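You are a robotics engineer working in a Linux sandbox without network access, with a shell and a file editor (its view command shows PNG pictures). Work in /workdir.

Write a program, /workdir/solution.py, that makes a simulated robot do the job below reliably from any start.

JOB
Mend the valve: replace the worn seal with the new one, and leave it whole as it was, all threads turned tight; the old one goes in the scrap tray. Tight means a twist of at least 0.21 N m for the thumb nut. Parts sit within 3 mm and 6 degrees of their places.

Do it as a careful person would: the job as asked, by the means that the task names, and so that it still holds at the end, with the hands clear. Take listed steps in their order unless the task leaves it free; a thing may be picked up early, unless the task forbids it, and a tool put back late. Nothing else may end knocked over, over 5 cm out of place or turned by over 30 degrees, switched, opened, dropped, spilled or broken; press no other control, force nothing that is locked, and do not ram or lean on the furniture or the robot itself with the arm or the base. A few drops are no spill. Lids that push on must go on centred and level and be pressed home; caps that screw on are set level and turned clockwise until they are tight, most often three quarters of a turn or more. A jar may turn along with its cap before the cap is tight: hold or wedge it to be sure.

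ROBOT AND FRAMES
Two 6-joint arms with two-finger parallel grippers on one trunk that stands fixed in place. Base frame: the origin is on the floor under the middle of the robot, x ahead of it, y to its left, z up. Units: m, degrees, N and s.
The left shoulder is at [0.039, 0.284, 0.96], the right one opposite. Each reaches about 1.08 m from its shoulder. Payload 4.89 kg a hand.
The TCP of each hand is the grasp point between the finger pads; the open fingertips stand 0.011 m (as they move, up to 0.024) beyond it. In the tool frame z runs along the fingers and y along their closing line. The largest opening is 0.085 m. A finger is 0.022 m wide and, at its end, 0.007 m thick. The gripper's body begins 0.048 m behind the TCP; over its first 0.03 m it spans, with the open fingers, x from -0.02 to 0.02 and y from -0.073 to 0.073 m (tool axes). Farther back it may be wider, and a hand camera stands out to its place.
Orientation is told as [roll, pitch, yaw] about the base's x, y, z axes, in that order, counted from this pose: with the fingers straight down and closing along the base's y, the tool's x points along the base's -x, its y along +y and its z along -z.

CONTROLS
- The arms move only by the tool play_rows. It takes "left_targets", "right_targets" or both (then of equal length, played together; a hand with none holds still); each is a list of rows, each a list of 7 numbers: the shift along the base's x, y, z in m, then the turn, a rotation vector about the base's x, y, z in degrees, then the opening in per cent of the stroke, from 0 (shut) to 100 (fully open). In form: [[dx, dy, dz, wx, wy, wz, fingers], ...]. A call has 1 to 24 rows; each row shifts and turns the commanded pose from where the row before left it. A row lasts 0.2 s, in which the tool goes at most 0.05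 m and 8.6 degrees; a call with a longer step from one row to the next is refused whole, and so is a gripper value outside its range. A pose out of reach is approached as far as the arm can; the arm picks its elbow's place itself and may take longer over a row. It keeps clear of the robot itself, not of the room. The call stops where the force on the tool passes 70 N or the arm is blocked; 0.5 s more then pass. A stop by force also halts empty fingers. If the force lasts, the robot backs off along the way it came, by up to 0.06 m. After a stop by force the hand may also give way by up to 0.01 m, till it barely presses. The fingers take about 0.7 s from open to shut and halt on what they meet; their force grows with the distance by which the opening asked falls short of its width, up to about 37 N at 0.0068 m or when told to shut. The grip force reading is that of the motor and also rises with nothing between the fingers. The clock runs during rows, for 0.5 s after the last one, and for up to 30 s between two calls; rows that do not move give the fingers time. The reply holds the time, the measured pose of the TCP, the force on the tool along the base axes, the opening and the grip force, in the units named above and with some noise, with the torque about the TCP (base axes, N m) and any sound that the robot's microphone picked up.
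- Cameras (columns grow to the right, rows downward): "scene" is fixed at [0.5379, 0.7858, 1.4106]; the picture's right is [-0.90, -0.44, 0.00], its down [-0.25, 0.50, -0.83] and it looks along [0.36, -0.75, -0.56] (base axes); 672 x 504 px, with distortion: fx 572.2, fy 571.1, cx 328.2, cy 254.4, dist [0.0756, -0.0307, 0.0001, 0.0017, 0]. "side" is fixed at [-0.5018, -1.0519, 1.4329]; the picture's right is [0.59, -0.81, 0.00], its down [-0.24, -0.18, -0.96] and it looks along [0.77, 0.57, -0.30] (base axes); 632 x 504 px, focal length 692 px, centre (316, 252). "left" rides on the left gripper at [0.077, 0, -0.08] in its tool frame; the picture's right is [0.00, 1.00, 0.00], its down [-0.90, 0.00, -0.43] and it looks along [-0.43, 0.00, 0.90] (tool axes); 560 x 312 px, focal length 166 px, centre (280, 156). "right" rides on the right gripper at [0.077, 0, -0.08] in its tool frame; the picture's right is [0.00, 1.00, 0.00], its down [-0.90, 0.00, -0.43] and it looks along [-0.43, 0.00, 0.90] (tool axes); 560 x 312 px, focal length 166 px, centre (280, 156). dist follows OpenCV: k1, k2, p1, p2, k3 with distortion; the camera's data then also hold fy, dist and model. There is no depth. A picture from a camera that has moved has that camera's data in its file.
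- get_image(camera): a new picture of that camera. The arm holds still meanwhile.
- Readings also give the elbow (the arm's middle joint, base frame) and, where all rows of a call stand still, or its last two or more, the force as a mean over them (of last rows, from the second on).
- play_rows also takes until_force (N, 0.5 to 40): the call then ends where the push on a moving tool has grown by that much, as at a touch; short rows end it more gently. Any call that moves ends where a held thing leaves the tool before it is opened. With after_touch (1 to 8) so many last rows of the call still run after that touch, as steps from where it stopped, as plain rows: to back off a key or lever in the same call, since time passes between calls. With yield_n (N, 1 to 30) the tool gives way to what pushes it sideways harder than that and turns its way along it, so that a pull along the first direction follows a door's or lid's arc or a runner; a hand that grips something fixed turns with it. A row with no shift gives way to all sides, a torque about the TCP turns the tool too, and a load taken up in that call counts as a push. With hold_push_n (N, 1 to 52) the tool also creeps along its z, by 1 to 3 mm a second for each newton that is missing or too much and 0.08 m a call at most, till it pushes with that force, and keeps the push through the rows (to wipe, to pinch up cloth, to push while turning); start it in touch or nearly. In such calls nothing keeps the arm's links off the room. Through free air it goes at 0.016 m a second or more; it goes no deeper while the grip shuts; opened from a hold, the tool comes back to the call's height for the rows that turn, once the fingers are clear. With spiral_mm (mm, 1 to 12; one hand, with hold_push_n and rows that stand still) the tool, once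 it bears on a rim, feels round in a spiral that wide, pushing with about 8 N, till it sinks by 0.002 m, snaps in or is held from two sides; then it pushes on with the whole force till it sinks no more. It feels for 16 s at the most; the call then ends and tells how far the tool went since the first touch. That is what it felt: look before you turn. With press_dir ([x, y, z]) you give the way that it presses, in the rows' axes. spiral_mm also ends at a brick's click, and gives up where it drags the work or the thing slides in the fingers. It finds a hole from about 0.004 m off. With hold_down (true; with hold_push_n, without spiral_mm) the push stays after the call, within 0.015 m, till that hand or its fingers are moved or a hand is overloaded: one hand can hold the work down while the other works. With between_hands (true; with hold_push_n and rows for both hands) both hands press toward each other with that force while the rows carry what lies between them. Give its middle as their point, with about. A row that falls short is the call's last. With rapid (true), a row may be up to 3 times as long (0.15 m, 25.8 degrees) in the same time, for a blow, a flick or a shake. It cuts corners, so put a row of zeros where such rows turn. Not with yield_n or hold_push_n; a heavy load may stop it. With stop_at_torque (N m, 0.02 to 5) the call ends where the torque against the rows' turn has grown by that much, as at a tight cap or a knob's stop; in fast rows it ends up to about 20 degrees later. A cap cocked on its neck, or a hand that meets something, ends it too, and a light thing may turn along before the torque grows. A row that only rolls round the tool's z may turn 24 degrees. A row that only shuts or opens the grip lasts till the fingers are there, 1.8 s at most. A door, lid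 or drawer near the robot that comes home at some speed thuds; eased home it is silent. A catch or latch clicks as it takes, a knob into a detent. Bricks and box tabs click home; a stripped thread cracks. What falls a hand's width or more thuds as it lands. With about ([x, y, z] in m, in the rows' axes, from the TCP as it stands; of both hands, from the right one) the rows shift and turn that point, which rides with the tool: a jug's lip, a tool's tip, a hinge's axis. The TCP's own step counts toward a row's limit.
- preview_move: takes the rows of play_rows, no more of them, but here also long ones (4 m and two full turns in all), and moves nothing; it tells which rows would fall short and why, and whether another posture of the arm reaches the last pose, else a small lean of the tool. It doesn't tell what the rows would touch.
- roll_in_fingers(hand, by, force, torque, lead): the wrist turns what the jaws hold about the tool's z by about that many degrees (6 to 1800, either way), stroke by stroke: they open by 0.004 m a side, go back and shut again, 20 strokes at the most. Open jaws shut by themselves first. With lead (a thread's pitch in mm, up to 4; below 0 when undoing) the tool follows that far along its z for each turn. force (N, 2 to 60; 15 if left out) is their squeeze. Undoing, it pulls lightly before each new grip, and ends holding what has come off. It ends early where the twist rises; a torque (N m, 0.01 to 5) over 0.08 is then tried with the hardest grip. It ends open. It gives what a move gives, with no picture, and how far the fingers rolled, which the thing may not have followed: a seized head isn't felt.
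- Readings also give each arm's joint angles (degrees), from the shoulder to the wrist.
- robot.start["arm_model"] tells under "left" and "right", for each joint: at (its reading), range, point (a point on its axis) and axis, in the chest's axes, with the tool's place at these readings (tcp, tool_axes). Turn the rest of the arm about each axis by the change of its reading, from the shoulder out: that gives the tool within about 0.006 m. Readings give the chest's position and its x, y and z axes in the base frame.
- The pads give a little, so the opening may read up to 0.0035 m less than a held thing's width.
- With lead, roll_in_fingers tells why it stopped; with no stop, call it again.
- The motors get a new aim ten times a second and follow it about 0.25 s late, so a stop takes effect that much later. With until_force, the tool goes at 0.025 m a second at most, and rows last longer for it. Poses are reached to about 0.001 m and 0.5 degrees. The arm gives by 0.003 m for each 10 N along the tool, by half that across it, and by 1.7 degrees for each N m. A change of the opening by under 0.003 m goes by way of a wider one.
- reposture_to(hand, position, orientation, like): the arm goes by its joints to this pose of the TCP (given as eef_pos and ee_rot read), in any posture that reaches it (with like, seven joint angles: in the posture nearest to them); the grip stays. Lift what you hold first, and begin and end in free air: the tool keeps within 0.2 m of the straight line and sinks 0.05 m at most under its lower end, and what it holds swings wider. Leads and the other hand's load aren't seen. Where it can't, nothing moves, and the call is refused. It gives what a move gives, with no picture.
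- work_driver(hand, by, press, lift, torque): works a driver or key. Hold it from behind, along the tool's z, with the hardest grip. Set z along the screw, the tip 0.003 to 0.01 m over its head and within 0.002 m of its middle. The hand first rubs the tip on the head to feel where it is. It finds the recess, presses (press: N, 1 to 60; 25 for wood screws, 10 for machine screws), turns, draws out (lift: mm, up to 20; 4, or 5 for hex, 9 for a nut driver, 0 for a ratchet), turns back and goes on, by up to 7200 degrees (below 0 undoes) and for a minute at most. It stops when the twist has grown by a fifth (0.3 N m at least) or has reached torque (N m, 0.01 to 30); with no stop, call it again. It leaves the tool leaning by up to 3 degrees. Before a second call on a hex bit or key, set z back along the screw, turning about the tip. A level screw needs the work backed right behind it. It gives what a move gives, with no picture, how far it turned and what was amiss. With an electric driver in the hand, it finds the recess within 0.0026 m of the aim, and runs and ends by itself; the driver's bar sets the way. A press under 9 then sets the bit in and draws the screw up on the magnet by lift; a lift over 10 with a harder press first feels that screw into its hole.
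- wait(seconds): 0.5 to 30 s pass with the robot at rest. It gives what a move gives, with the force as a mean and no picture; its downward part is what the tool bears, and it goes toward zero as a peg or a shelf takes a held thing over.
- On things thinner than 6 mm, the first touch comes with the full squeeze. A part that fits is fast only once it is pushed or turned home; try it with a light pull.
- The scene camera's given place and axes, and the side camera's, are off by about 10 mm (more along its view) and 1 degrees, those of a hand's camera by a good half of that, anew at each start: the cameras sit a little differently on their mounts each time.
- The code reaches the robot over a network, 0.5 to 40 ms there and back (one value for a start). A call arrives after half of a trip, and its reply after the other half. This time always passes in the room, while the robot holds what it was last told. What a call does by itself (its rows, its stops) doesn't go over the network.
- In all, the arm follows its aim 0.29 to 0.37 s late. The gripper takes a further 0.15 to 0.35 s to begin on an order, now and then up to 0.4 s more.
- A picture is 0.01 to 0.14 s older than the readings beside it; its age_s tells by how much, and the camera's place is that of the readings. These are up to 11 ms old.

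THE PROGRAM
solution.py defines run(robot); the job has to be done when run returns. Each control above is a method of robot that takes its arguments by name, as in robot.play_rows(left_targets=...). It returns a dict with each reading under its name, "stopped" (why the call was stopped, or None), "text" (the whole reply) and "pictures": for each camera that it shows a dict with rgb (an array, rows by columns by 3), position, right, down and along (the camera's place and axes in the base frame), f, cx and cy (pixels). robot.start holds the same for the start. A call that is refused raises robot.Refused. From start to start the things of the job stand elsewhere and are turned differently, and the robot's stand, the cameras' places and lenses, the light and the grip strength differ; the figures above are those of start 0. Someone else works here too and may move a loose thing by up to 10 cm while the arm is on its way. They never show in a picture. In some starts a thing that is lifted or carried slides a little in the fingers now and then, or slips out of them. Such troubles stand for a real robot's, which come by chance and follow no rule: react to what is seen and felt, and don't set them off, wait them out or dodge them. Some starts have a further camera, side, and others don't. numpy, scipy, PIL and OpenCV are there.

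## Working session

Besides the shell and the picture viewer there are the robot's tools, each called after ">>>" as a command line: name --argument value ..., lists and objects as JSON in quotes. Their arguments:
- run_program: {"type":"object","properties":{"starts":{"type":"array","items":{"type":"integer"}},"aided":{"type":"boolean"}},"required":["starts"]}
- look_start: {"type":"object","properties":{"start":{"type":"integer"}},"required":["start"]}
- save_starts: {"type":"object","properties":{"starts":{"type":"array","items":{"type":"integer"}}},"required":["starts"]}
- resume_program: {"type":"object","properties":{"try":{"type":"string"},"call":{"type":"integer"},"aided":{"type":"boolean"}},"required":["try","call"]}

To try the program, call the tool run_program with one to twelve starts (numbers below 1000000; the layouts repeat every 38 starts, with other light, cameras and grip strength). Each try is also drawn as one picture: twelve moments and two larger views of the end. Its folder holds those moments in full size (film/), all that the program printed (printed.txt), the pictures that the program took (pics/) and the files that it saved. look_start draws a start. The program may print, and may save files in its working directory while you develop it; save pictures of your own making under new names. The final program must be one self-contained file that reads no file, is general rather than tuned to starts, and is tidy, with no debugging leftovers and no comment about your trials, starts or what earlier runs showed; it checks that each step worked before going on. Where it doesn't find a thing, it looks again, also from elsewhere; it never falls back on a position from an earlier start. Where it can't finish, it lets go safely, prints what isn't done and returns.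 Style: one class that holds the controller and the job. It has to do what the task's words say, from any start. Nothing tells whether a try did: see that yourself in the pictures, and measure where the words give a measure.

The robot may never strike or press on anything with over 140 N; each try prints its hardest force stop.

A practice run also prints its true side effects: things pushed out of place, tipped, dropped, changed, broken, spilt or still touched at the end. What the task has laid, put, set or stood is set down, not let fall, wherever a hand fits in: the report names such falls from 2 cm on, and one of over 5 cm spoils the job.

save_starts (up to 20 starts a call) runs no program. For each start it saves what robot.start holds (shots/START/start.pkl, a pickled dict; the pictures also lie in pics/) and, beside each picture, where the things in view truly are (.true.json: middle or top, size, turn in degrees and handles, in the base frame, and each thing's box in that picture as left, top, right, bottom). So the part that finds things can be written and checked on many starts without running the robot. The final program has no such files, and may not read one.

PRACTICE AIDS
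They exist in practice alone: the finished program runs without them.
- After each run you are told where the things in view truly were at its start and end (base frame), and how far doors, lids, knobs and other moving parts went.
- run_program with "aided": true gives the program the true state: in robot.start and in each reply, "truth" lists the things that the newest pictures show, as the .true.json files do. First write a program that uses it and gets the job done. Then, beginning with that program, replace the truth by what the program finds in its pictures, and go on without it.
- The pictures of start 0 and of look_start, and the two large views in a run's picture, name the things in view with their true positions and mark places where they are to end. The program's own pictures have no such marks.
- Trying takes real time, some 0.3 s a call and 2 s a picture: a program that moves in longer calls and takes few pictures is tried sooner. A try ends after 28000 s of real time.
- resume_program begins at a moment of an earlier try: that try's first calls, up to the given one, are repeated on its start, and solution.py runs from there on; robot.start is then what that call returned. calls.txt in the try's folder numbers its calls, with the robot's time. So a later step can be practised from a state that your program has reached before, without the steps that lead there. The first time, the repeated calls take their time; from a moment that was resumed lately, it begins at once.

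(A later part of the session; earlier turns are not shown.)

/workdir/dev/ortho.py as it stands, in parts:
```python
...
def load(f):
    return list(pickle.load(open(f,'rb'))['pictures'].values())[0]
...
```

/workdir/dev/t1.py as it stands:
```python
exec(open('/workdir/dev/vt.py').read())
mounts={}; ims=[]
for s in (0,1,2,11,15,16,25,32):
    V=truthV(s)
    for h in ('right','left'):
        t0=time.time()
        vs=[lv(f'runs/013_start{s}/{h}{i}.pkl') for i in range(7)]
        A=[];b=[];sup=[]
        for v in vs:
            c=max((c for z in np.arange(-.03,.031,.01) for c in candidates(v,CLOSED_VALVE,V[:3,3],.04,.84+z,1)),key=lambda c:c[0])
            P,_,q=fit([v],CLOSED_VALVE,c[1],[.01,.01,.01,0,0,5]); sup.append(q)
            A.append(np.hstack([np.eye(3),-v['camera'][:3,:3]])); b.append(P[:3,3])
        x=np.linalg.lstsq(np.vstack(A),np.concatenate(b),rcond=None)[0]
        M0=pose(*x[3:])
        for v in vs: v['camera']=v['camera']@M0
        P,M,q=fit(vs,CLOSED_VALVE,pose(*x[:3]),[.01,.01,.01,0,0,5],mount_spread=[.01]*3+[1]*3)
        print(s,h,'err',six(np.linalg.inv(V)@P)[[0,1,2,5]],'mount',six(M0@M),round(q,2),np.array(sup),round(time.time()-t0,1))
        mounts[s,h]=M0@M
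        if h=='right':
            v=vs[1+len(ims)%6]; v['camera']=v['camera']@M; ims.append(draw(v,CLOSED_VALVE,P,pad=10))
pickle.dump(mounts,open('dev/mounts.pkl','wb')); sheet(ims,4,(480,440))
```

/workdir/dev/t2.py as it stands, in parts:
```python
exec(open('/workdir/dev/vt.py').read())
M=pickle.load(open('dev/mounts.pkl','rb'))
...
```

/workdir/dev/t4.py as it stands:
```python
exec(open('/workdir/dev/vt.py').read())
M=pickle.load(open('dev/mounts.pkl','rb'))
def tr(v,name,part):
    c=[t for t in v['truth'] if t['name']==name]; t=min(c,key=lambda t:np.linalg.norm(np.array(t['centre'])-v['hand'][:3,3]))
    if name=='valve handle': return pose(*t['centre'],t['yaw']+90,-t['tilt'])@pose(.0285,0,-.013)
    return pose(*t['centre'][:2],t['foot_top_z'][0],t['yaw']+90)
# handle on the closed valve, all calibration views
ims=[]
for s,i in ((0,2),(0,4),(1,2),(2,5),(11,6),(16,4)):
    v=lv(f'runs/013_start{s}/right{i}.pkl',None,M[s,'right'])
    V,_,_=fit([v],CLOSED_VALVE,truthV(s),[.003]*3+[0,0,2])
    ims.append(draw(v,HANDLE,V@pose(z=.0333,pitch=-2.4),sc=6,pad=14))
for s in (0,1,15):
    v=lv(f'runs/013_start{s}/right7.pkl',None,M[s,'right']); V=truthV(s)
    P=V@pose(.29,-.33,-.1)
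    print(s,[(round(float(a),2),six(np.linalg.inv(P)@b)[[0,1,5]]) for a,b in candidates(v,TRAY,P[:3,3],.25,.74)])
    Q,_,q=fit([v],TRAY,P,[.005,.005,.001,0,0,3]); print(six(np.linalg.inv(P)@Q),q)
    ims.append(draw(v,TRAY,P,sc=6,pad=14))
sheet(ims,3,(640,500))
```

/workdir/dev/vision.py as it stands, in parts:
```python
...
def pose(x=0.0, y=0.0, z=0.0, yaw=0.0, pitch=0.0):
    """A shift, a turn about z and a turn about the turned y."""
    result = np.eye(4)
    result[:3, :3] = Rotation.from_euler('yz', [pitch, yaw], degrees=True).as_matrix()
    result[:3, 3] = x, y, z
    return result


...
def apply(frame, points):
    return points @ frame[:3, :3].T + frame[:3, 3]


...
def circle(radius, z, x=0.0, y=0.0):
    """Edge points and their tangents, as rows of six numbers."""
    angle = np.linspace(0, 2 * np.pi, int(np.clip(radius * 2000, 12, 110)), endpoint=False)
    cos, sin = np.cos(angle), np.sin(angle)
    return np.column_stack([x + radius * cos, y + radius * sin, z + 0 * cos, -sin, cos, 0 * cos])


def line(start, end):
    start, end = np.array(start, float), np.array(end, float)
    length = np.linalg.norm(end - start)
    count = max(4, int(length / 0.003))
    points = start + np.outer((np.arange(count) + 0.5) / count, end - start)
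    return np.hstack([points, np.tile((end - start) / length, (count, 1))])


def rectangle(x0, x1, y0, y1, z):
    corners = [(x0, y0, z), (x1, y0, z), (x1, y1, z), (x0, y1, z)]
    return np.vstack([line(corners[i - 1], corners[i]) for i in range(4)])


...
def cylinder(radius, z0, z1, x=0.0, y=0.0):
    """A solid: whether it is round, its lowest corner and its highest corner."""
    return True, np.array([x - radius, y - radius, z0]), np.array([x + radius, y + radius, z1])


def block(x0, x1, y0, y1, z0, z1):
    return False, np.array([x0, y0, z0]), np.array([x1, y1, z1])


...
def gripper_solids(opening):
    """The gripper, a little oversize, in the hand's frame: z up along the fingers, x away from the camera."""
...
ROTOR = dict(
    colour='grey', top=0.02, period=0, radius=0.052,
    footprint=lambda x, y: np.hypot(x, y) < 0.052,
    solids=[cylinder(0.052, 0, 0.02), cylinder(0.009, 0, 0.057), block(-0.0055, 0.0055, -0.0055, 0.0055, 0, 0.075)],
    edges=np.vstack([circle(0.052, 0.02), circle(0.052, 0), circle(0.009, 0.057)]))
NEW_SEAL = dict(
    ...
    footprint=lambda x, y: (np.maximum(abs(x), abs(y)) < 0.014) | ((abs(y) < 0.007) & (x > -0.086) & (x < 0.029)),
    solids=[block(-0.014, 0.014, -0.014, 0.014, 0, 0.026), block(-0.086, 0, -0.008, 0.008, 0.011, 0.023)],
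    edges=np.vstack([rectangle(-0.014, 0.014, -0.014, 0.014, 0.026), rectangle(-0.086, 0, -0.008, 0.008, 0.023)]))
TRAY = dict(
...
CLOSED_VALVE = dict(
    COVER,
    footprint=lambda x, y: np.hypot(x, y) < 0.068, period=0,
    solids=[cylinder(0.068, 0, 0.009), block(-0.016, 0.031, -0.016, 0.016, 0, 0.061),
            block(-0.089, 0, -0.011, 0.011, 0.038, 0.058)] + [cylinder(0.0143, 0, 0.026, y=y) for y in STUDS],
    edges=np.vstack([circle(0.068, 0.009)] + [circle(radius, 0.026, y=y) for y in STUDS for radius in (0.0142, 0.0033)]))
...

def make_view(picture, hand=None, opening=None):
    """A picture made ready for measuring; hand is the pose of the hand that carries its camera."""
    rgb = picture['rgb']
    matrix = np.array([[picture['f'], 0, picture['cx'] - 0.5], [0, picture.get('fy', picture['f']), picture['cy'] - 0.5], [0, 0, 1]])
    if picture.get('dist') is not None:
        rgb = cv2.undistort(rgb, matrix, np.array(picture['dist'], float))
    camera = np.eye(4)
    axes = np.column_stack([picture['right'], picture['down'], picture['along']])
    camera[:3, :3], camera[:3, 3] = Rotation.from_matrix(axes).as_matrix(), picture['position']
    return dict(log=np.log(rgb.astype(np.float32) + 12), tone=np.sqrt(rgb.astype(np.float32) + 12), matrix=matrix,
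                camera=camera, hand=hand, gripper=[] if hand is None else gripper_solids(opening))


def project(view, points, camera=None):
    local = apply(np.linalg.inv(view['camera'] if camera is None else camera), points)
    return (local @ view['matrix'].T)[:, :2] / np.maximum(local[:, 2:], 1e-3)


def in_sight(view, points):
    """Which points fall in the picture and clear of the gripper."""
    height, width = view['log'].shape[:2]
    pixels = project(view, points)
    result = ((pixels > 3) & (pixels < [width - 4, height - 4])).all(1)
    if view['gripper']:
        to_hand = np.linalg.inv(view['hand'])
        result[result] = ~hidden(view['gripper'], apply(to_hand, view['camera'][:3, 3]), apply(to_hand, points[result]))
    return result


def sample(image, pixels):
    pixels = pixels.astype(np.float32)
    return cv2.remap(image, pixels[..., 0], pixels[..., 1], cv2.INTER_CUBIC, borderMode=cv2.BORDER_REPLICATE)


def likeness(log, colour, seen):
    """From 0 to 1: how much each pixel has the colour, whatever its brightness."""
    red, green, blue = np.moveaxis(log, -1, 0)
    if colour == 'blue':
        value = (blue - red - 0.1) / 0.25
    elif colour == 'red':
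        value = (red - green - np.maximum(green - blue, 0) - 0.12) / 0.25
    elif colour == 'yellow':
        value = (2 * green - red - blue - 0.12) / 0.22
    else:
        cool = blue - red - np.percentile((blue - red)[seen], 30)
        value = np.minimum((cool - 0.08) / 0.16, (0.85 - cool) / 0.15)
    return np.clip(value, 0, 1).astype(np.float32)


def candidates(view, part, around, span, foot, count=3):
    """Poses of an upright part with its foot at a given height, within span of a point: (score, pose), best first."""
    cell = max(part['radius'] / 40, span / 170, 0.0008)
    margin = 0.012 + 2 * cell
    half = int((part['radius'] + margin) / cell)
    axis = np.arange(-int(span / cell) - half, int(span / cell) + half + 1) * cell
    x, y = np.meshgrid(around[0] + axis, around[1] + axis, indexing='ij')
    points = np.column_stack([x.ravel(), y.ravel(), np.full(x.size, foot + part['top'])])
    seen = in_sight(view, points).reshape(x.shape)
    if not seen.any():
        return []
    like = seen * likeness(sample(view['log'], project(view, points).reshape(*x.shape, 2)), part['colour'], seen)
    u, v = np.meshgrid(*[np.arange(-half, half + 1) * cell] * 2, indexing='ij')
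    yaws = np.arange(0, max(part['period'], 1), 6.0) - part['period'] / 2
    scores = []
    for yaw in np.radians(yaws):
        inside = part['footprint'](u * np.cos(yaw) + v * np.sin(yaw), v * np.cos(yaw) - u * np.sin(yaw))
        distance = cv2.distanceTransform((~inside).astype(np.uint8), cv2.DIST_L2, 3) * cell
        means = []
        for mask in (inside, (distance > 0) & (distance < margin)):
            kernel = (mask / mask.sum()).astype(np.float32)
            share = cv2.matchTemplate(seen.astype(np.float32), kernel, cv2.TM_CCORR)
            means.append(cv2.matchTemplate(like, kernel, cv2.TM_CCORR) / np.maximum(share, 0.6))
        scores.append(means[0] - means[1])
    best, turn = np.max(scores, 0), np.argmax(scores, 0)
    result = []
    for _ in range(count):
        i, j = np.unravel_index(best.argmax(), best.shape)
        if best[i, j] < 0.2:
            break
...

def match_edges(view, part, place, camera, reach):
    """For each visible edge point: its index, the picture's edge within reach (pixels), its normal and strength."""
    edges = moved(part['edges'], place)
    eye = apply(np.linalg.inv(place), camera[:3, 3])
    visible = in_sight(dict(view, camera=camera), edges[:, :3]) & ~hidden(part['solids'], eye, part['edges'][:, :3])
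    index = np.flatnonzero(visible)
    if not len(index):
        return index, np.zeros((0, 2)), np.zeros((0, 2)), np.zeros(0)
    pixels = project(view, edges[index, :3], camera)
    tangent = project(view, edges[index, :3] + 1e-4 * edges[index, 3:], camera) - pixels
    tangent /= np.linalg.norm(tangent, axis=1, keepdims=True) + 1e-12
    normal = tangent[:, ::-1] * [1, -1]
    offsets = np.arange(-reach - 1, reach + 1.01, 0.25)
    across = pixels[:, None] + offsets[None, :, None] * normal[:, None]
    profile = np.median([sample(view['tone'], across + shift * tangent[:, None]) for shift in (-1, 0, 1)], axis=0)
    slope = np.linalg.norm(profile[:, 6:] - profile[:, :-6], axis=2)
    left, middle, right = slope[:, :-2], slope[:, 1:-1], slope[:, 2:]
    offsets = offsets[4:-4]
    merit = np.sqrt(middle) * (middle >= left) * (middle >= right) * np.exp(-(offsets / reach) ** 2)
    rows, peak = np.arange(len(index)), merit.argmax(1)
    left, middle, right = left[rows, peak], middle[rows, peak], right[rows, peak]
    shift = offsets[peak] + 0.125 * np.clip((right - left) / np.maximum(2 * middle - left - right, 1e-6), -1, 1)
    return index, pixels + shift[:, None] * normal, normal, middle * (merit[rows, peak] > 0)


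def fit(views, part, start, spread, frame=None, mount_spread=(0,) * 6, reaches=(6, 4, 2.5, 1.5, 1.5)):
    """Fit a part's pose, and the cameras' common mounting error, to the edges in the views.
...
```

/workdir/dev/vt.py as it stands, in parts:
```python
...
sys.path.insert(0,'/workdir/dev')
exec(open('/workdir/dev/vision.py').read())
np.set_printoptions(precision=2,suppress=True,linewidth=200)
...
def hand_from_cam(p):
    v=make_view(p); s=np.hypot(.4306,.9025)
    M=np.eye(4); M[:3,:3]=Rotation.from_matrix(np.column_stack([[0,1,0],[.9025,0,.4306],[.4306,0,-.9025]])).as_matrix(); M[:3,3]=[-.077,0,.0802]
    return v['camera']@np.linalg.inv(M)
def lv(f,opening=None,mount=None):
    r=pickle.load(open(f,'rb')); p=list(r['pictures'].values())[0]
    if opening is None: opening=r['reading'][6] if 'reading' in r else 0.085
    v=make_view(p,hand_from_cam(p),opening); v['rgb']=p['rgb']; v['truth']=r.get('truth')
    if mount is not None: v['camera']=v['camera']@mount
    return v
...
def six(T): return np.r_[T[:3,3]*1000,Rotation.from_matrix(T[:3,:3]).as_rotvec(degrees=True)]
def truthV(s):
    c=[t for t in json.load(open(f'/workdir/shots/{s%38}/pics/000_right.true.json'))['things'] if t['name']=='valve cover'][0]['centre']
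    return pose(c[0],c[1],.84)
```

View /workdir/v1.png

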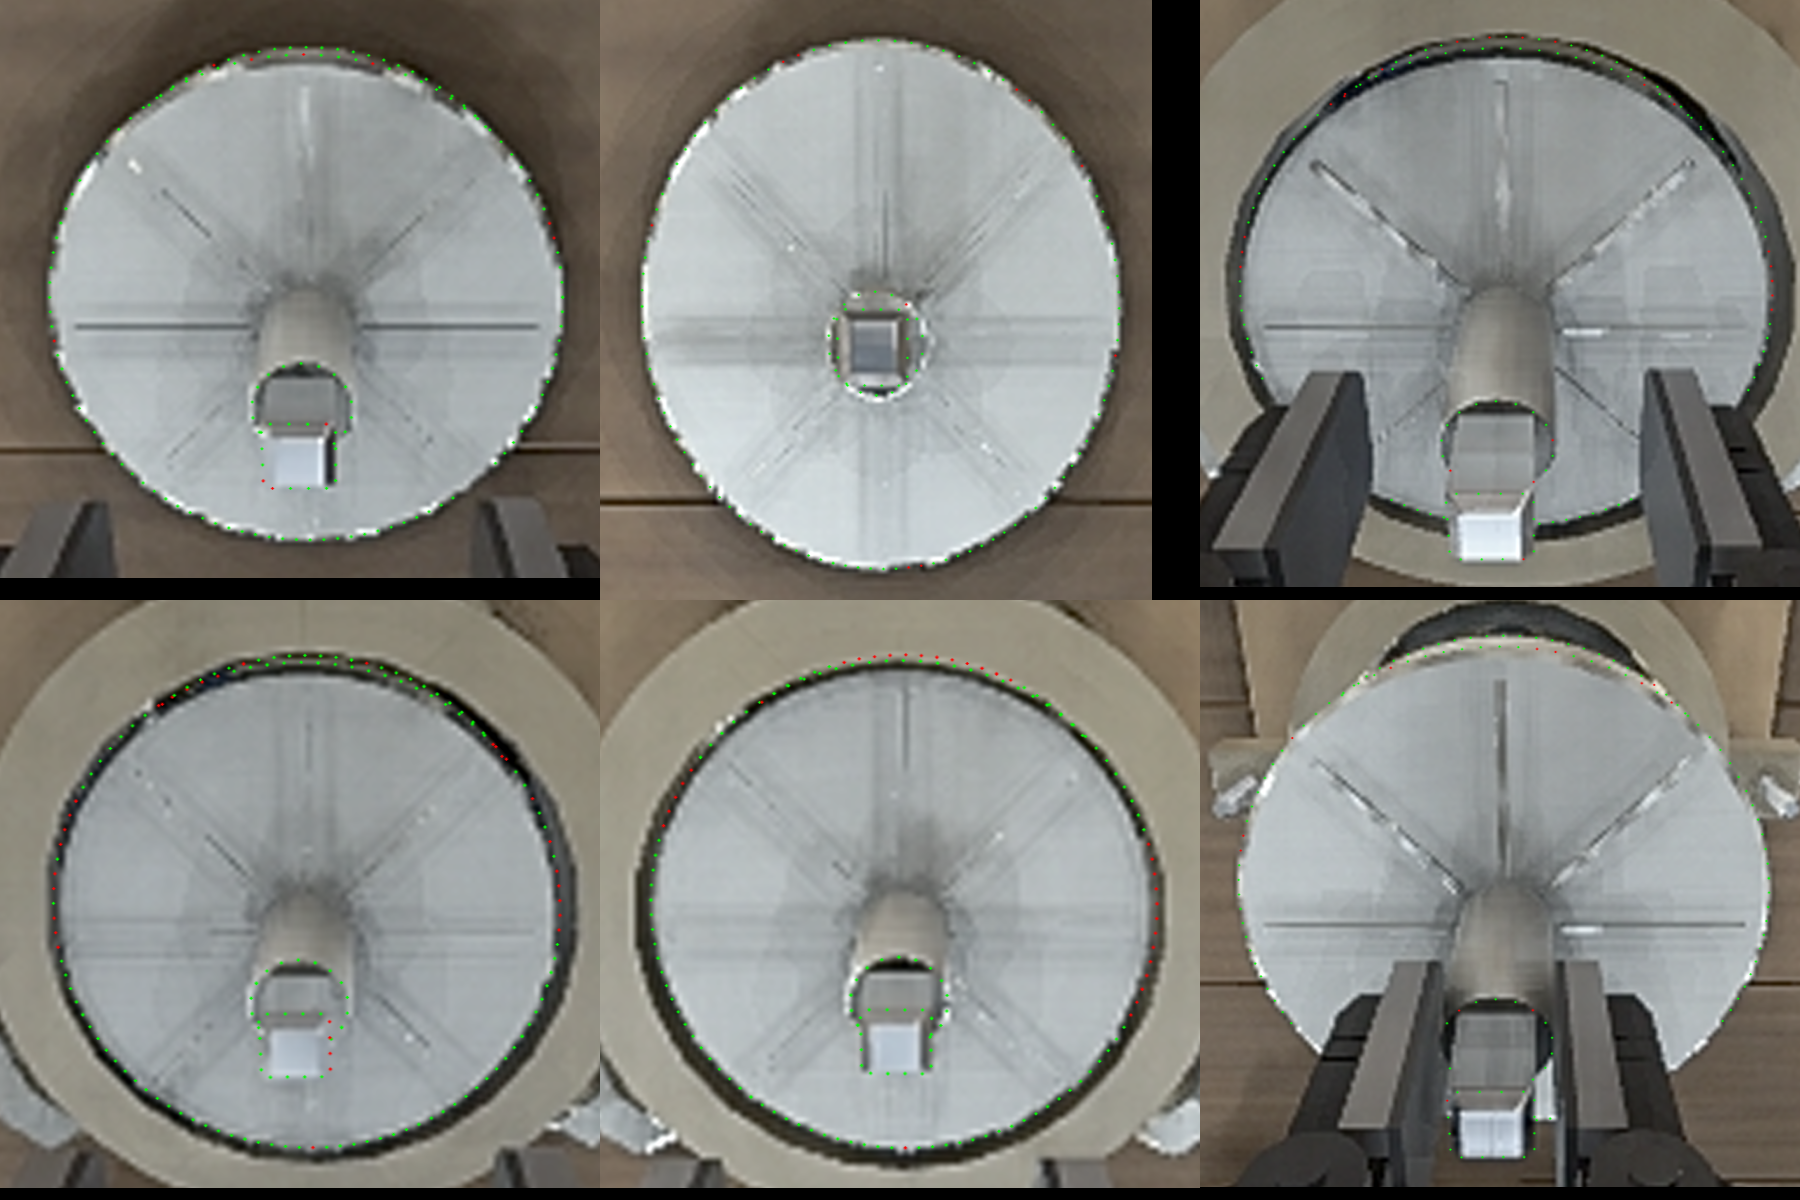

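```bash
cd /workdir && python - <<'E'
s=open('dev/vision.py').read()
def rep(a,b):
    global s
    assert s.count(a)==1,a
    s=s.replace(a,b)
rep("""    colour='grey', top=0.02, period=0, radius=0.052,""","""    colour='grey', top=0.019, period=0, radius=0.052,""")
rep("""    solids=[cylinder(0.052, 0, 0.02), cylinder(0.009, 0, 0.057), block(-0.0055, 0.0055, -0.0055, 0.0055, 0, 0.075)],
    edges=np.vstack([circle(0.052, 0.02), circle(0.052, 0), circle(0.009, 0.057)]))""",
"""    solids=[cylinder(0.0083, 0, 0.058), block(-0.0055, 0.0055, -0.0055, 0.0055, 0, 0.074)],
    edges=np.vstack([circle(0.052, 0.019), circle(0.0083, 0.058), rectangle(-0.0055, 0.0055, -0.0055, 0.0055, 0.074)]))""")
rep("""    solids=[block(-0.014, 0.014, -0.014, 0.014, 0, 0.026), block(-0.086, 0, -0.008, 0.008, 0.011, 0.023)],
    edges=np.vstack([rectangle(-0.014, 0.014, -0.014, 0.014, 0.026), rectangle(-0.086, 0, -0.008, 0.008, 0.023)]))""",
"""    solids=[block(-0.0137, 0.0137, -0.0137, 0.0137, 0, 0.0263), block(-0.0846, 0, -0.0084, 0.0084, 0.012, 0.0222)],
    edges=np.vstack([rectangle(-0.0137, 0.0137, -0.0137, 0.0137, 0.0263), line((0.029, -0.003, 0.0204), (0.029, 0.003, 0.0204))]
                    + [rectangle(-0.0846, 0, -0.0084, 0.0084, z) for z in (0.012, 0.0222)]))""")
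rep("""def make_view(picture, hand=None, opening=None):
    \"\"\"A picture made ready for measuring; hand is the pose of the hand that carries its camera.\"\"\"
    rgb = picture['rgb']""","""def camera_of(picture):
    camera = pose(*picture['position'])
    camera[:3, :3] = Rotation.from_matrix(np.column_stack([picture['right'], picture['down'], picture['along']])).as_matrix()
    return camera


def make_view(picture, camera, hand=None, opening=None):
    \"\"\"A picture made ready for measuring; hand is the pose of the hand that carries its camera.\"\"\"
    rgb = picture['rgb']""")
rep("""    camera = np.eye(4)
    axes = np.column_stack([picture['right'], picture['down'], picture['along']])
    camera[:3, :3], camera[:3, 3] = Rotation.from_matrix(axes).as_matrix(), picture['position']
    return dict(log=np.log(rgb.astype(np.float32) + 12), tone=np.sqrt(rgb.astype(np.float32) + 12), matrix=matrix,
                camera=camera, hand=hand, gripper=[] if hand is None else gripper_solids(opening))""",
"""    level = rgb.astype(np.float32) + 12
    return dict(likeness=likeness(np.log(level)), tone=np.sqrt(level), matrix=matrix, camera=camera,
                hand=hand, gripper=[] if hand is None else gripper_solids(opening))""")
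rep("view['log'].shape[:2]","view['tone'].shape[:2]")
a=s.index('def likeness('); b=s.index('def candidates(')
s=s[:a]+s[b:]
rep("def camera_of(picture):","""def likeness(log):
    \"\"\"For each colour, how much each pixel has it, from 0 to 1. Grey is what is cooler than the wooden table.\"\"\"
    red, green, blue = np.moveaxis(log, -1, 0)
    cool = blue - red - np.percentile(blue - red, 25)
    values = dict(blue=(blue - red - 0.1) / 0.25,
                  red=(red - green - np.maximum(green - blue, 0) - 0.12) / 0.25,
                  yellow=(2 * green - red - blue - 0.12) / 0.22,
                  grey=np.minimum((cool - 0.08) / 0.16, (0.85 - cool) / 0.15))
    return {colour: np.clip(value, 0, 1).astype(np.float32) for colour, value in values.items()}


def camera_of(picture):""")
rep("like = seen * likeness(sample(view['log'], project(view, points).reshape(*x.shape, 2)), part['colour'], seen)",
    "like = seen * sample(view['likeness'][part['colour']], project(view, points).reshape(*x.shape, 2))")
rep("def match_edges(","""def colour_share(view, part, place):
    \"\"\"How much of a part's upper face, where it is in sight, has the part's colour.\"\"\"
    x, y = np.meshgrid(*[np.linspace(-part['radius'], part['radius'], 50)] * 2)
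    inside = part['footprint'](x, y)
    points = apply(place, np.column_stack([x[inside], y[inside], np.full(inside.sum(), part['top'])]))
    points = points[in_sight(view, points)]
    if len(points) < 0.25 * inside.sum():
        return 0.0
    return sample(view['likeness'][part['colour']], project(view, points)[None]).mean()


def match_edges(""")
open('dev/vision.py','w').write(s)
s=open('dev/vt.py').read()
rep("v=make_view(p); s=np.hypot(.4306,.9025)","v=dict(camera=camera_of(p))")
rep("v=make_view(p,hand_from_cam(p),opening)","v=make_view(p,camera_of(p),hand_from_cam(p),opening)")
open('dev/vt.py','w').write(s)
E
python dev/t2.py; cat > dev/t6.py <<'E'
exec(open('/workdir/dev/vt.py').read())
def sight(view,around,span,heights,yaws):
    found=sorted((c for z in heights for c in candidates(view,CLOSED_VALVE,around,span,z,1)),key=lambda c:-c[0])[:3]
    fits=[(fit([view],CLOSED_VALVE,c[1]@pose(yaw=y),[.01,.01,.02,0,0,5]),c[0]) for c in found for y in yaws]
    return max(fits,key=lambda f:f[0][2]*f[1],default=None)
for s in range(40):
    st=pickle.load(open(f'shots/{s}/start.pkl','rb')); V=truthV(s); out=[]; t0=time.time()
    for h in ('right','left','scene'):
        p=st['pictures'][h]
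        v=make_view(p,camera_of(p),*((hand_from_cam(p),.085) if h!='scene' else ()))
        r=sight(v,(.7,0),.4,np.arange(.6,1.05,.03),[0])
        out.append('%s %-28s %.2f %.2f'%(h,six(np.linalg.inv(V)@r[0][0])[[0,1,2,5]].round(),r[0][2],r[1]) if r else h+' none')
    print(s,' | '.join(out),round(time.time()-t0,1))
E
python dev/t6.py
```

```text
004_start0/a8 valve handle [0.028, 0.115, 0.026] 8 -90.0 fit-truth [-0.88  1.55  1.05  1.37 -0.71  0.37] 0.81 cands [(0.69, [-2.0, 0.0, 0.0]), (0.5, [-79.0, 2.0, -180.0]), (0.39, [-77.0, -80.0, 90.0])]
004_start0/a7 valve handle [0.028, 0.115, 0.026] 8 -90.0 fit-truth [-0.44  0.19 -0.31 -0.18  0.44 -0.18] 0.8 cands [(0.79, [-79.0, -39.0, 96.0]), (0.74, [-79.0, 54.0, -96.0]), (0.71, [-2.0, 0.0, 0.0])]
004_start0/a5 valve handle [0.028, 0.115, 0.026] 2 -90.0 fit-truth [-0.87  0.79  0.05  0.24  0.52  0.13] 0.86 cands [(0.68, [-11.0, 0.0, 0.0]), (0.58, [41.0, 0.0, 0.0]), (0.53, [-60.0, 2.0, 0.0])]
004_start0/a1 valve handle [0.028, 0.115, 0.026] 2 -90.0 fit-truth [-0.65  0.62 -1.41  0.84  1.    0.1 ] 0.89 cands [(0.82, [-2.0, 0.0, 0.0]), (0.67, [-58.0, 2.0, -180.0]), (0.26, [47.0, 2.0, 0.0])]
007_start0/c3 thumb nut [0.029, 0.029, 0.017] 0 176.0 fit-truth [-0.57 -0.12 -0.03  0.03 -0.11  0.  ] 0.9 cands [(0.92, [-1.0, -0.0, 94.0]), (0.21, [9.0, -10.0, 94.0])]
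007_start0/c0 thumb nut [0.029, 0.029, 0.017] 1 -44.0 fit-truth [ 0.54  2.23 -0.28  0.1  -0.01 -0.  ] 0.76 cands [(0.9, [-0.0, 0.0, -46.0]), (0.37, [-13.0, -5.0, -46.0]), (0.36, [14.0, -1.0, -46.0])]
007_start0/c7 valve cover [0.187, 0.136, 0.029] 0 -92.0 fit-truth [-0.27  0.74  0.59 -0.12  0.18 -0.45] 0.86 cands [(0.88, [-0.0, 0.0, 2.0]), (0.31, [18.0, -51.0, 74.0]), (0.27, [22.0, 50.0, -76.0])]
007_start0/c6 valve cover [0.187, 0.136, 0.029] 0 -92.0 fit-truth [ 0.4   0.37  0.57 -0.34  0.21  0.15] 0.79 cands [(0.89, [0.0, 0.0, 2.0]), (0.41, [37.0, -41.0, 86.0]), (0.36, [36.0, 41.0, -88.0])]
007_start0/c12 valve rotor [0.104, 0.104, 0.075] 0 -90.0 fit-truth [-0.07  0.54 -0.28 -0.02 -0.24 -0.91] 0.82 cands [(0.94, [0.0, 0.0, 0.0]), (0.31, [23.0, 23.0, 0.0]), (0.28, [22.0, -25.0, 0.0])]
009_start0/e0 valve rotor [0.104, 0.104, 0.075] 0 -90.0 fit-truth [-0.57  0.12 -0.48 -0.13  0.29 -0.52] 0.81 cands [(0.95, [0.0, 0.0, 0.0]), (0.28, [32.0, -1.0, 0.0]), (0.28, [16.0, 29.0, 0.0])]
009_start0/e1 valve rotor [0.104, 0.104, 0.075] 1 -90.0 fit-truth [ 0.77 -0.1   1.16 -0.47 -0.97  0.72] 0.79 cands [(0.73, [0.0, 0.0, 0.0]), (0.36, [-18.0, -27.0, 0.0]), (0.36, [-16.0, 29.0, 0.0])]
007_start0/c9 valve rotor [0.104, 0.104, 0.075] 0 -90.0 fit-truth [ 1.81 -0.22 -1.62 -0.11 -0.08 -0.1 ] 0.9 cands [(0.42, [-16.0, -5.0, 0.0]), (0.35, [3.0, 22.0, 0.0]), (0.34, [16.0, -21.0, 0.0])]
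007_start0/c13 worn seal [0.106, 0.106, 0.02] 0 -90.0 fit-truth [ 0.35  0.55  0.72 -0.14 -0.17 -0.09] 0.77 cands [(0.39, [-1.0, 0.0, -30.0])]
008_start0/d3 worn seal [0.106, 0.106, 0.02] 0 -90.0 fit-truth [-0.21  0.24  1.11 -0.37  0.02  0.04] 0.65 cands [(0.54, [1.0, 0.0, 0.0]), (0.25, [-45.0, -30.0, 6.0]), (0.23, [57.0, 80.0, 6.0])]
008_start0/d6 new seal [0.106, 0.106, 0.02] 0 47.0 fit-truth [ 0.26 -0.99  1.22  0.2   0.48 -0.11] 0.88 cands [(0.86, [1.0, -1.0, -119.0]), (0.26, [48.0, -28.0, -119.0]), (0.26, [48.0, 26.0, -119.0])]
008_start0/d9 new seal [0.106, 0.106, 0.02] 0 90.0 fit-truth [ 0.47 -0.59 -0.08  0.41  1.14 -0.1 ] 0.72 cands [(0.89, [1.0, 0.0, -180.0]), (0.25, [49.0, 28.0, -180.0]), (0.23, [-46.0, 28.0, -180.0])]
0 right [-21. -10.  23.   1.]        0.73 0.75 | left [-16.  18.  23.   1.]        0.91 0.72 | scene [14. 41.  2.  2.]            0.62 0.74 5.1
1 right [  8.   6. -10.   2.]        0.81 0.70 | left [ 198. -225. -244.   -2.]    0.68 0.24 | scene [ 25.  -3. -29.   1.]        0.59 0.54 3.7
2 right [ 188.  208. -242.   -4.]    0.50 0.42 | left [ 127.  -93. -211.   -2.]    0.56 0.71 | scene [-25.  39.  55.  -0.]        0.64 0.59 3.8
3 right [  67.   71. -117.    1.]    0.54 0.68 | left [-12.   6.   8.   1.]        0.78 0.72 | scene [31. -6.  7.  1.]            0.80 0.75 3.8
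4 right [-7. -9.  7. -1.]            0.68 0.48 | left [  97.  -70. -213.   -3.]    0.59 0.65 | scene [-41.  62.  32.   3.]        0.61 0.66 3.7
5 right [-19. -10.  16.   1.]        0.76 0.55 | left [ 141. -120. -216.   -1.]    0.52 0.56 | scene [-23.  29.  -2.   1.]        0.60 0.45 3.6
6 right [ 6. 12.  3.  0.]            0.91 0.70 | left [ 125. -122. -182.    1.]    0.57 0.75 | scene [-279. -403.  116.   -1.]    0.31 0.85 3.5
7 right [-162. -512. -249.    4.]    0.26 0.28 | left [ 3. -1.  8.  0.]            0.91 0.68 | scene [-37.  30.  15.   4.]        0.61 0.59 3.6
8 right [ 2. -3. -6.  0.]            0.84 0.65 | left [ 52. -71. -88.  -0.]        0.67 0.70 | scene [-5.  2.  6. -1.]            0.87 0.80 3.8
9 right [-12. -12.  15.  -0.]        0.69 0.57 | left [ 175. -189. -232.   -4.]    0.47 0.48 | scene [-41.  36.  22.   1.]        0.52 0.69 3.7
10 right [ 33.   9. -31.   4.]        0.62 0.65 | left [ 132. -141. -248.   -1.]    0.55 0.37 | scene [ 34. -35. -30.  -1.]        0.51 0.50 4.4
11 right [ 1. -1.  2. -0.]            0.89 0.79 | left [-15.  18.  20.   1.]        0.90 0.77 | scene [11. 30. -6.  1.]            0.83 0.87 4.1
12 right [ 1. -5.  6. -0.]            0.89 0.66 | left [-4.  4. -7. -1.]            0.89 0.64 | scene [-133.   61.   61.   -1.]    0.55 0.61 4.4
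13 right [-11.  -8.  10.  -0.]        0.72 0.64 | left [-12.   4.   4.  -0.]        0.84 0.72 | scene [-33. -49.  30.  -0.]        0.54 0.62 5.1
14 right [ 185.  202. -241.   -4.]    0.64 0.47 | left [  64.  -69. -119.   -3.]    0.69 0.69 | scene [-22.  60.  33.   0.]        0.50 0.63 4.9
15 right [-11.   1.   9.   0.]        0.88 0.75 | left [-7.  4. 14.  1.]            0.88 0.63 | scene [ 45. -11. -26.  -2.]        0.56 0.55 5.0
16 right [-25.  -6.   6.  -1.]        0.68 0.59 | left [  54.  -50. -104.   -1.]    0.42 0.63 | scene [-11.  62.  33.   2.]        0.70 0.51 4.3
17 right [-7. -7.  1. -1.]            0.70 0.44 | left [ 144. -135. -208.    2.]    0.63 0.67 | scene [ 30.  -3. -21.   1.]        0.82 0.60 5.1
18 right [ 56.  49. -92.   3.]        0.59 0.66 | left [ 187.  -74. -233.   -0.]    0.58 0.56 | scene [ 44. -78. -61.   4.]        0.42 0.48 5.1
19 right [ 129.   22. -131.    1.]    0.51 0.28 | left [ 289.  -91. -258.   -2.]    0.53 0.38 | scene [-33.  45.   7.   2.]        0.68 0.67 4.8
20 right [ -9. -15.  -2.  -2.]        0.79 0.64 | left [ 30. -46. -77.  -2.]        0.61 0.56 | scene [-10.   0. -14.  -1.]        0.88 0.82 4.5
21 right [ 114.   56. -166.   -1.]    0.51 0.54 | left [ 167. -161. -242.   -2.]    0.48 0.33 | scene [ 133. -246.  -89.    4.]    0.47 0.46 4.8
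22 right [ 0. -3. -7. -0.]            0.86 0.67 | left [ 173. -177. -231.    4.]    0.37 0.24 | scene [ 12. -12.   6.  -0.]        0.86 0.80 5.4
23 right [ 142.  112. -211.    1.]    0.49 0.69 | left [  93.  -93. -178.    0.]    0.54 0.65 | scene [ 58. -58. -53.   2.]        0.55 0.62 4.7
24 right [ 6.  9. -4.  0.]            0.90 0.64 | left [  99. -102. -146.   -2.]    0.66 0.65 | scene [ 1. -9.  6.  0.]            0.89 0.79 4.8
25 right [ 39.  43. -81.  -0.]        0.58 0.63 | left [ 53. -54. -89.   0.]        0.61 0.59 | scene [ 20. -14. -28.  -1.]        0.63 0.48 4.1
26 right [ 137.   13. -129.    1.]    0.52 0.26 | left [ 188. -190. -233.   -2.]    0.43 0.42 | scene [  7. -13.  18.  -0.]        0.85 0.76 4.0
27 right [ 115.   90. -206.    3.]    0.57 0.67 | left [ 58. -54. -93.   1.]        0.69 0.66 | scene [ 4.  0.  7. -0.]            0.83 0.78 3.8
28 right [ 122.   95. -205.    3.]    0.55 0.65 | left [ 30.  12. -25.   2.]        0.65 0.51 | scene [-15.  41.  21.   2.]        0.57 0.63 4.1
29 right [-18.   3.   7.   2.]        0.76 0.75 | left [ 166. -164. -236.   -4.]    0.51 0.43 | scene [-19.  10. -12.  -1.]        0.87 0.81 3.9
30 right [ 1. -2.  1. -1.]            0.88 0.71 | left [-16.  16.   4.   2.]        0.92 0.75 | scene [-6. 50. 37.  3.]            0.42 0.69 3.9
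31 right [-11. -16.   1.  -0.]        0.85 0.70 | left [ 122.  -71. -172.    1.]    0.52 0.40 | scene [ -8. -16.   6.  -0.]        0.79 0.62 3.6
32 right [ 30.  29. -52.   2.]        0.56 0.61 | left [ 119. -105. -173.   -6.]    0.59 0.55 | scene [ 112. -145. -121.    4.]    0.48 0.53 3.4
33 right [-12. -14.  17.  -0.]        0.80 0.58 | left [-2.  0.  1.  0.]            0.76 0.59 | scene [-38.  62.  35.   3.]        0.54 0.65 3.6
34 right [ 31.  41. -61.   4.]        0.62 0.74 | left [  77.  -76. -121.   -3.]    0.60 0.69 | scene [ 9.  6. -6.  1.]            0.83 0.86 3.4
35 right [ 203.  221. -246.   -3.]    0.54 0.49 | left [-19.  21.  21.   1.]        0.88 0.75 | scene [-30.  28.   5.   1.]        0.47 0.71 3.7
36 right [ 38.  54. -83.   0.]        0.65 0.61 | left [ 162. -149. -179.   -1.]    0.62 0.30 | scene [-4. -1.  1.  1.]            0.50 0.52 3.8
37 right [ 186.  197. -244.   -5.]    0.59 0.59 | left [ 168. -174. -208.    3.]    0.54 0.42 | scene [-48.  27.  16.   3.]        0.56 0.60 4.0
38 right [ 1.  4.  1. -1.]            0.79 0.65 | left [ 108. -118. -182.    1.]    0.62 0.62 | scene [11. -6.  5.  1.]            0.84 0.65 3.9
39 right [-13.  -7.  27.   2.]        0.73 0.70 | left [ -1.   1. -12.  -0.]        0.85 0.64 | scene [-34.  52.  31.  -0.]        0.59 0.67 3.9
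```

```bash
cd /workdir && python - <<'E'
s=open('dev/vision.py').read()
def rep(a,b):
    global s
    assert s.count(a)==1,a
    s=s.replace(a,b)
rep("def candidates(view, part,","def candidates(views, part,")
rep("""    seen = in_sight(view, points).reshape(x.shape)
    if not seen.any():
        return []
    like = seen * sample(view['likeness'][part['colour']], project(view, points).reshape(*x.shape, 2))
""","""    seen, like = np.zeros((2, *x.shape), np.float32)
    for view in views:
        weight = in_sight(view, points).reshape(x.shape) / len(views)
        seen += weight
        like += weight * sample(view['likeness'][part['colour']], project(view, points).reshape(*x.shape, 2))
""")
rep("cv2.matchTemplate(seen.astype(np.float32), kernel","cv2.matchTemplate(seen, kernel")
open('dev/vision.py','w').write(s)
E
sed -i 's/candidates(v,/candidates([v],/' dev/t1.py dev/t2.py dev/t4.py
cat > dev/t6.py <<'E'
exec(open('/workdir/dev/vt.py').read())
for s in range(40):
    st=pickle.load(open(f'shots/{s}/start.pkl','rb')); V=truthV(s); out=[]; t0=time.time()
    vs=[]
    for h in ('right','left','scene'):
        p=st['pictures'][h]
        vs.append(make_view(p,camera_of(p),*((hand_from_cam(p),.085) if h!='scene' else ())))
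    cs=sorted((c for z in np.arange(.6,1.05,.02) for c in candidates(vs,CLOSED_VALVE,(.7,0),.4,z,2)),key=lambda c:-c[0])
    far=[c for c in cs if np.linalg.norm(c[1][:3,3]-V[:3,3])>.1]
    print(s,six(np.linalg.inv(V)@cs[0][1])[:3].round(),round(float(cs[0][0]),2),'false',round(float(far[0][0]),2) if far else None,round(time.time()-t0,1))
E
python dev/t6.py
```

```text
0 [ 25.   6. -20.] 0.54 false 0.4 7.9
1 [ 21.   5. -20.] 0.5 false 0.3 7.6
2 [-29.  42.  60.] 0.42 false 0.32 6.6
3 [ 39. -15. -20.] 0.55 false 0.36 6.5
4 [-8.  0.  0.] 0.56 false 0.36 7.0
5 [ 11.  -6. -20.] 0.41 false 0.27 6.7
6 [ 48.  -1. -20.] 0.6 false 0.42 7.3
7 [ 13. -11. -20.] 0.48 false 0.3 6.7
8 [  2.   1. -20.] 0.63 false 0.48 6.0
9 [-26.   5.   0.] 0.49 false 0.28 6.0
10 [ 14. -22. -20.] 0.46 false 0.31 8.7
11 [11. 28.  0.] 0.57 false 0.42 8.6
12 [ 2. -4.  0.] 0.51 false 0.29 7.0
13 [-5.  1.  0.] 0.57 false 0.29 6.7
14 [-18.  -1.   0.] 0.48 false 0.29 6.9
15 [-3.  7.  0.] 0.56 false 0.31 8.2
16 [ -8.  12. -20.] 0.46 false 0.27 7.1
17 [ 21.   5. -40.] 0.42 false 0.35 7.5
18 [ 29. -14. -40.] 0.44 false 0.27 7.3
19 [-27.  38.   0.] 0.42 false 0.33 7.3
20 [ -8.   2. -20.] 0.58 false 0.3 7.3
21 [-5. -4.  0.] 0.38 false 0.33 7.5
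22 [ 18. -10. -20.] 0.57 false 0.41 7.4
23 [  9. -18. -20.] 0.5 false 0.3 7.7
24 [ 2. -6.  0.] 0.6 false 0.34 7.6
25 [ 18.  -2. -40.] 0.45 false 0.27 6.9
26 [ 18.  -9. -20.] 0.48 false 0.36 7.3
27 [ 2. -1.  0.] 0.58 false 0.36 7.1
28 [ 2. 15.  0.] 0.49 false 0.28 8.6
29 [-15.   8.   0.] 0.6 false 0.37 7.1
30 [-1. -4.  0.] 0.5 false 0.32 7.3
31 [-10. -14.   0.] 0.59 false 0.27 7.2
32 [  6.  -8. -20.] 0.51 false 0.29 6.2
33 [  9. -14. -20.] 0.53 false 0.28 7.1
34 [ 11.   6. -20.] 0.66 false 0.37 6.7
35 [ -5. -16. -20.] 0.55 false 0.33 7.9
36 [-4. -6.  0.] 0.48 false 0.25 6.6
37 [-26.   9.   0.] 0.44 false 0.29 7.1
38 [2. 4. 0.] 0.48 false 0.23 7.2
39 [11. -4.  0.] 0.52 false 0.35 6.7
```

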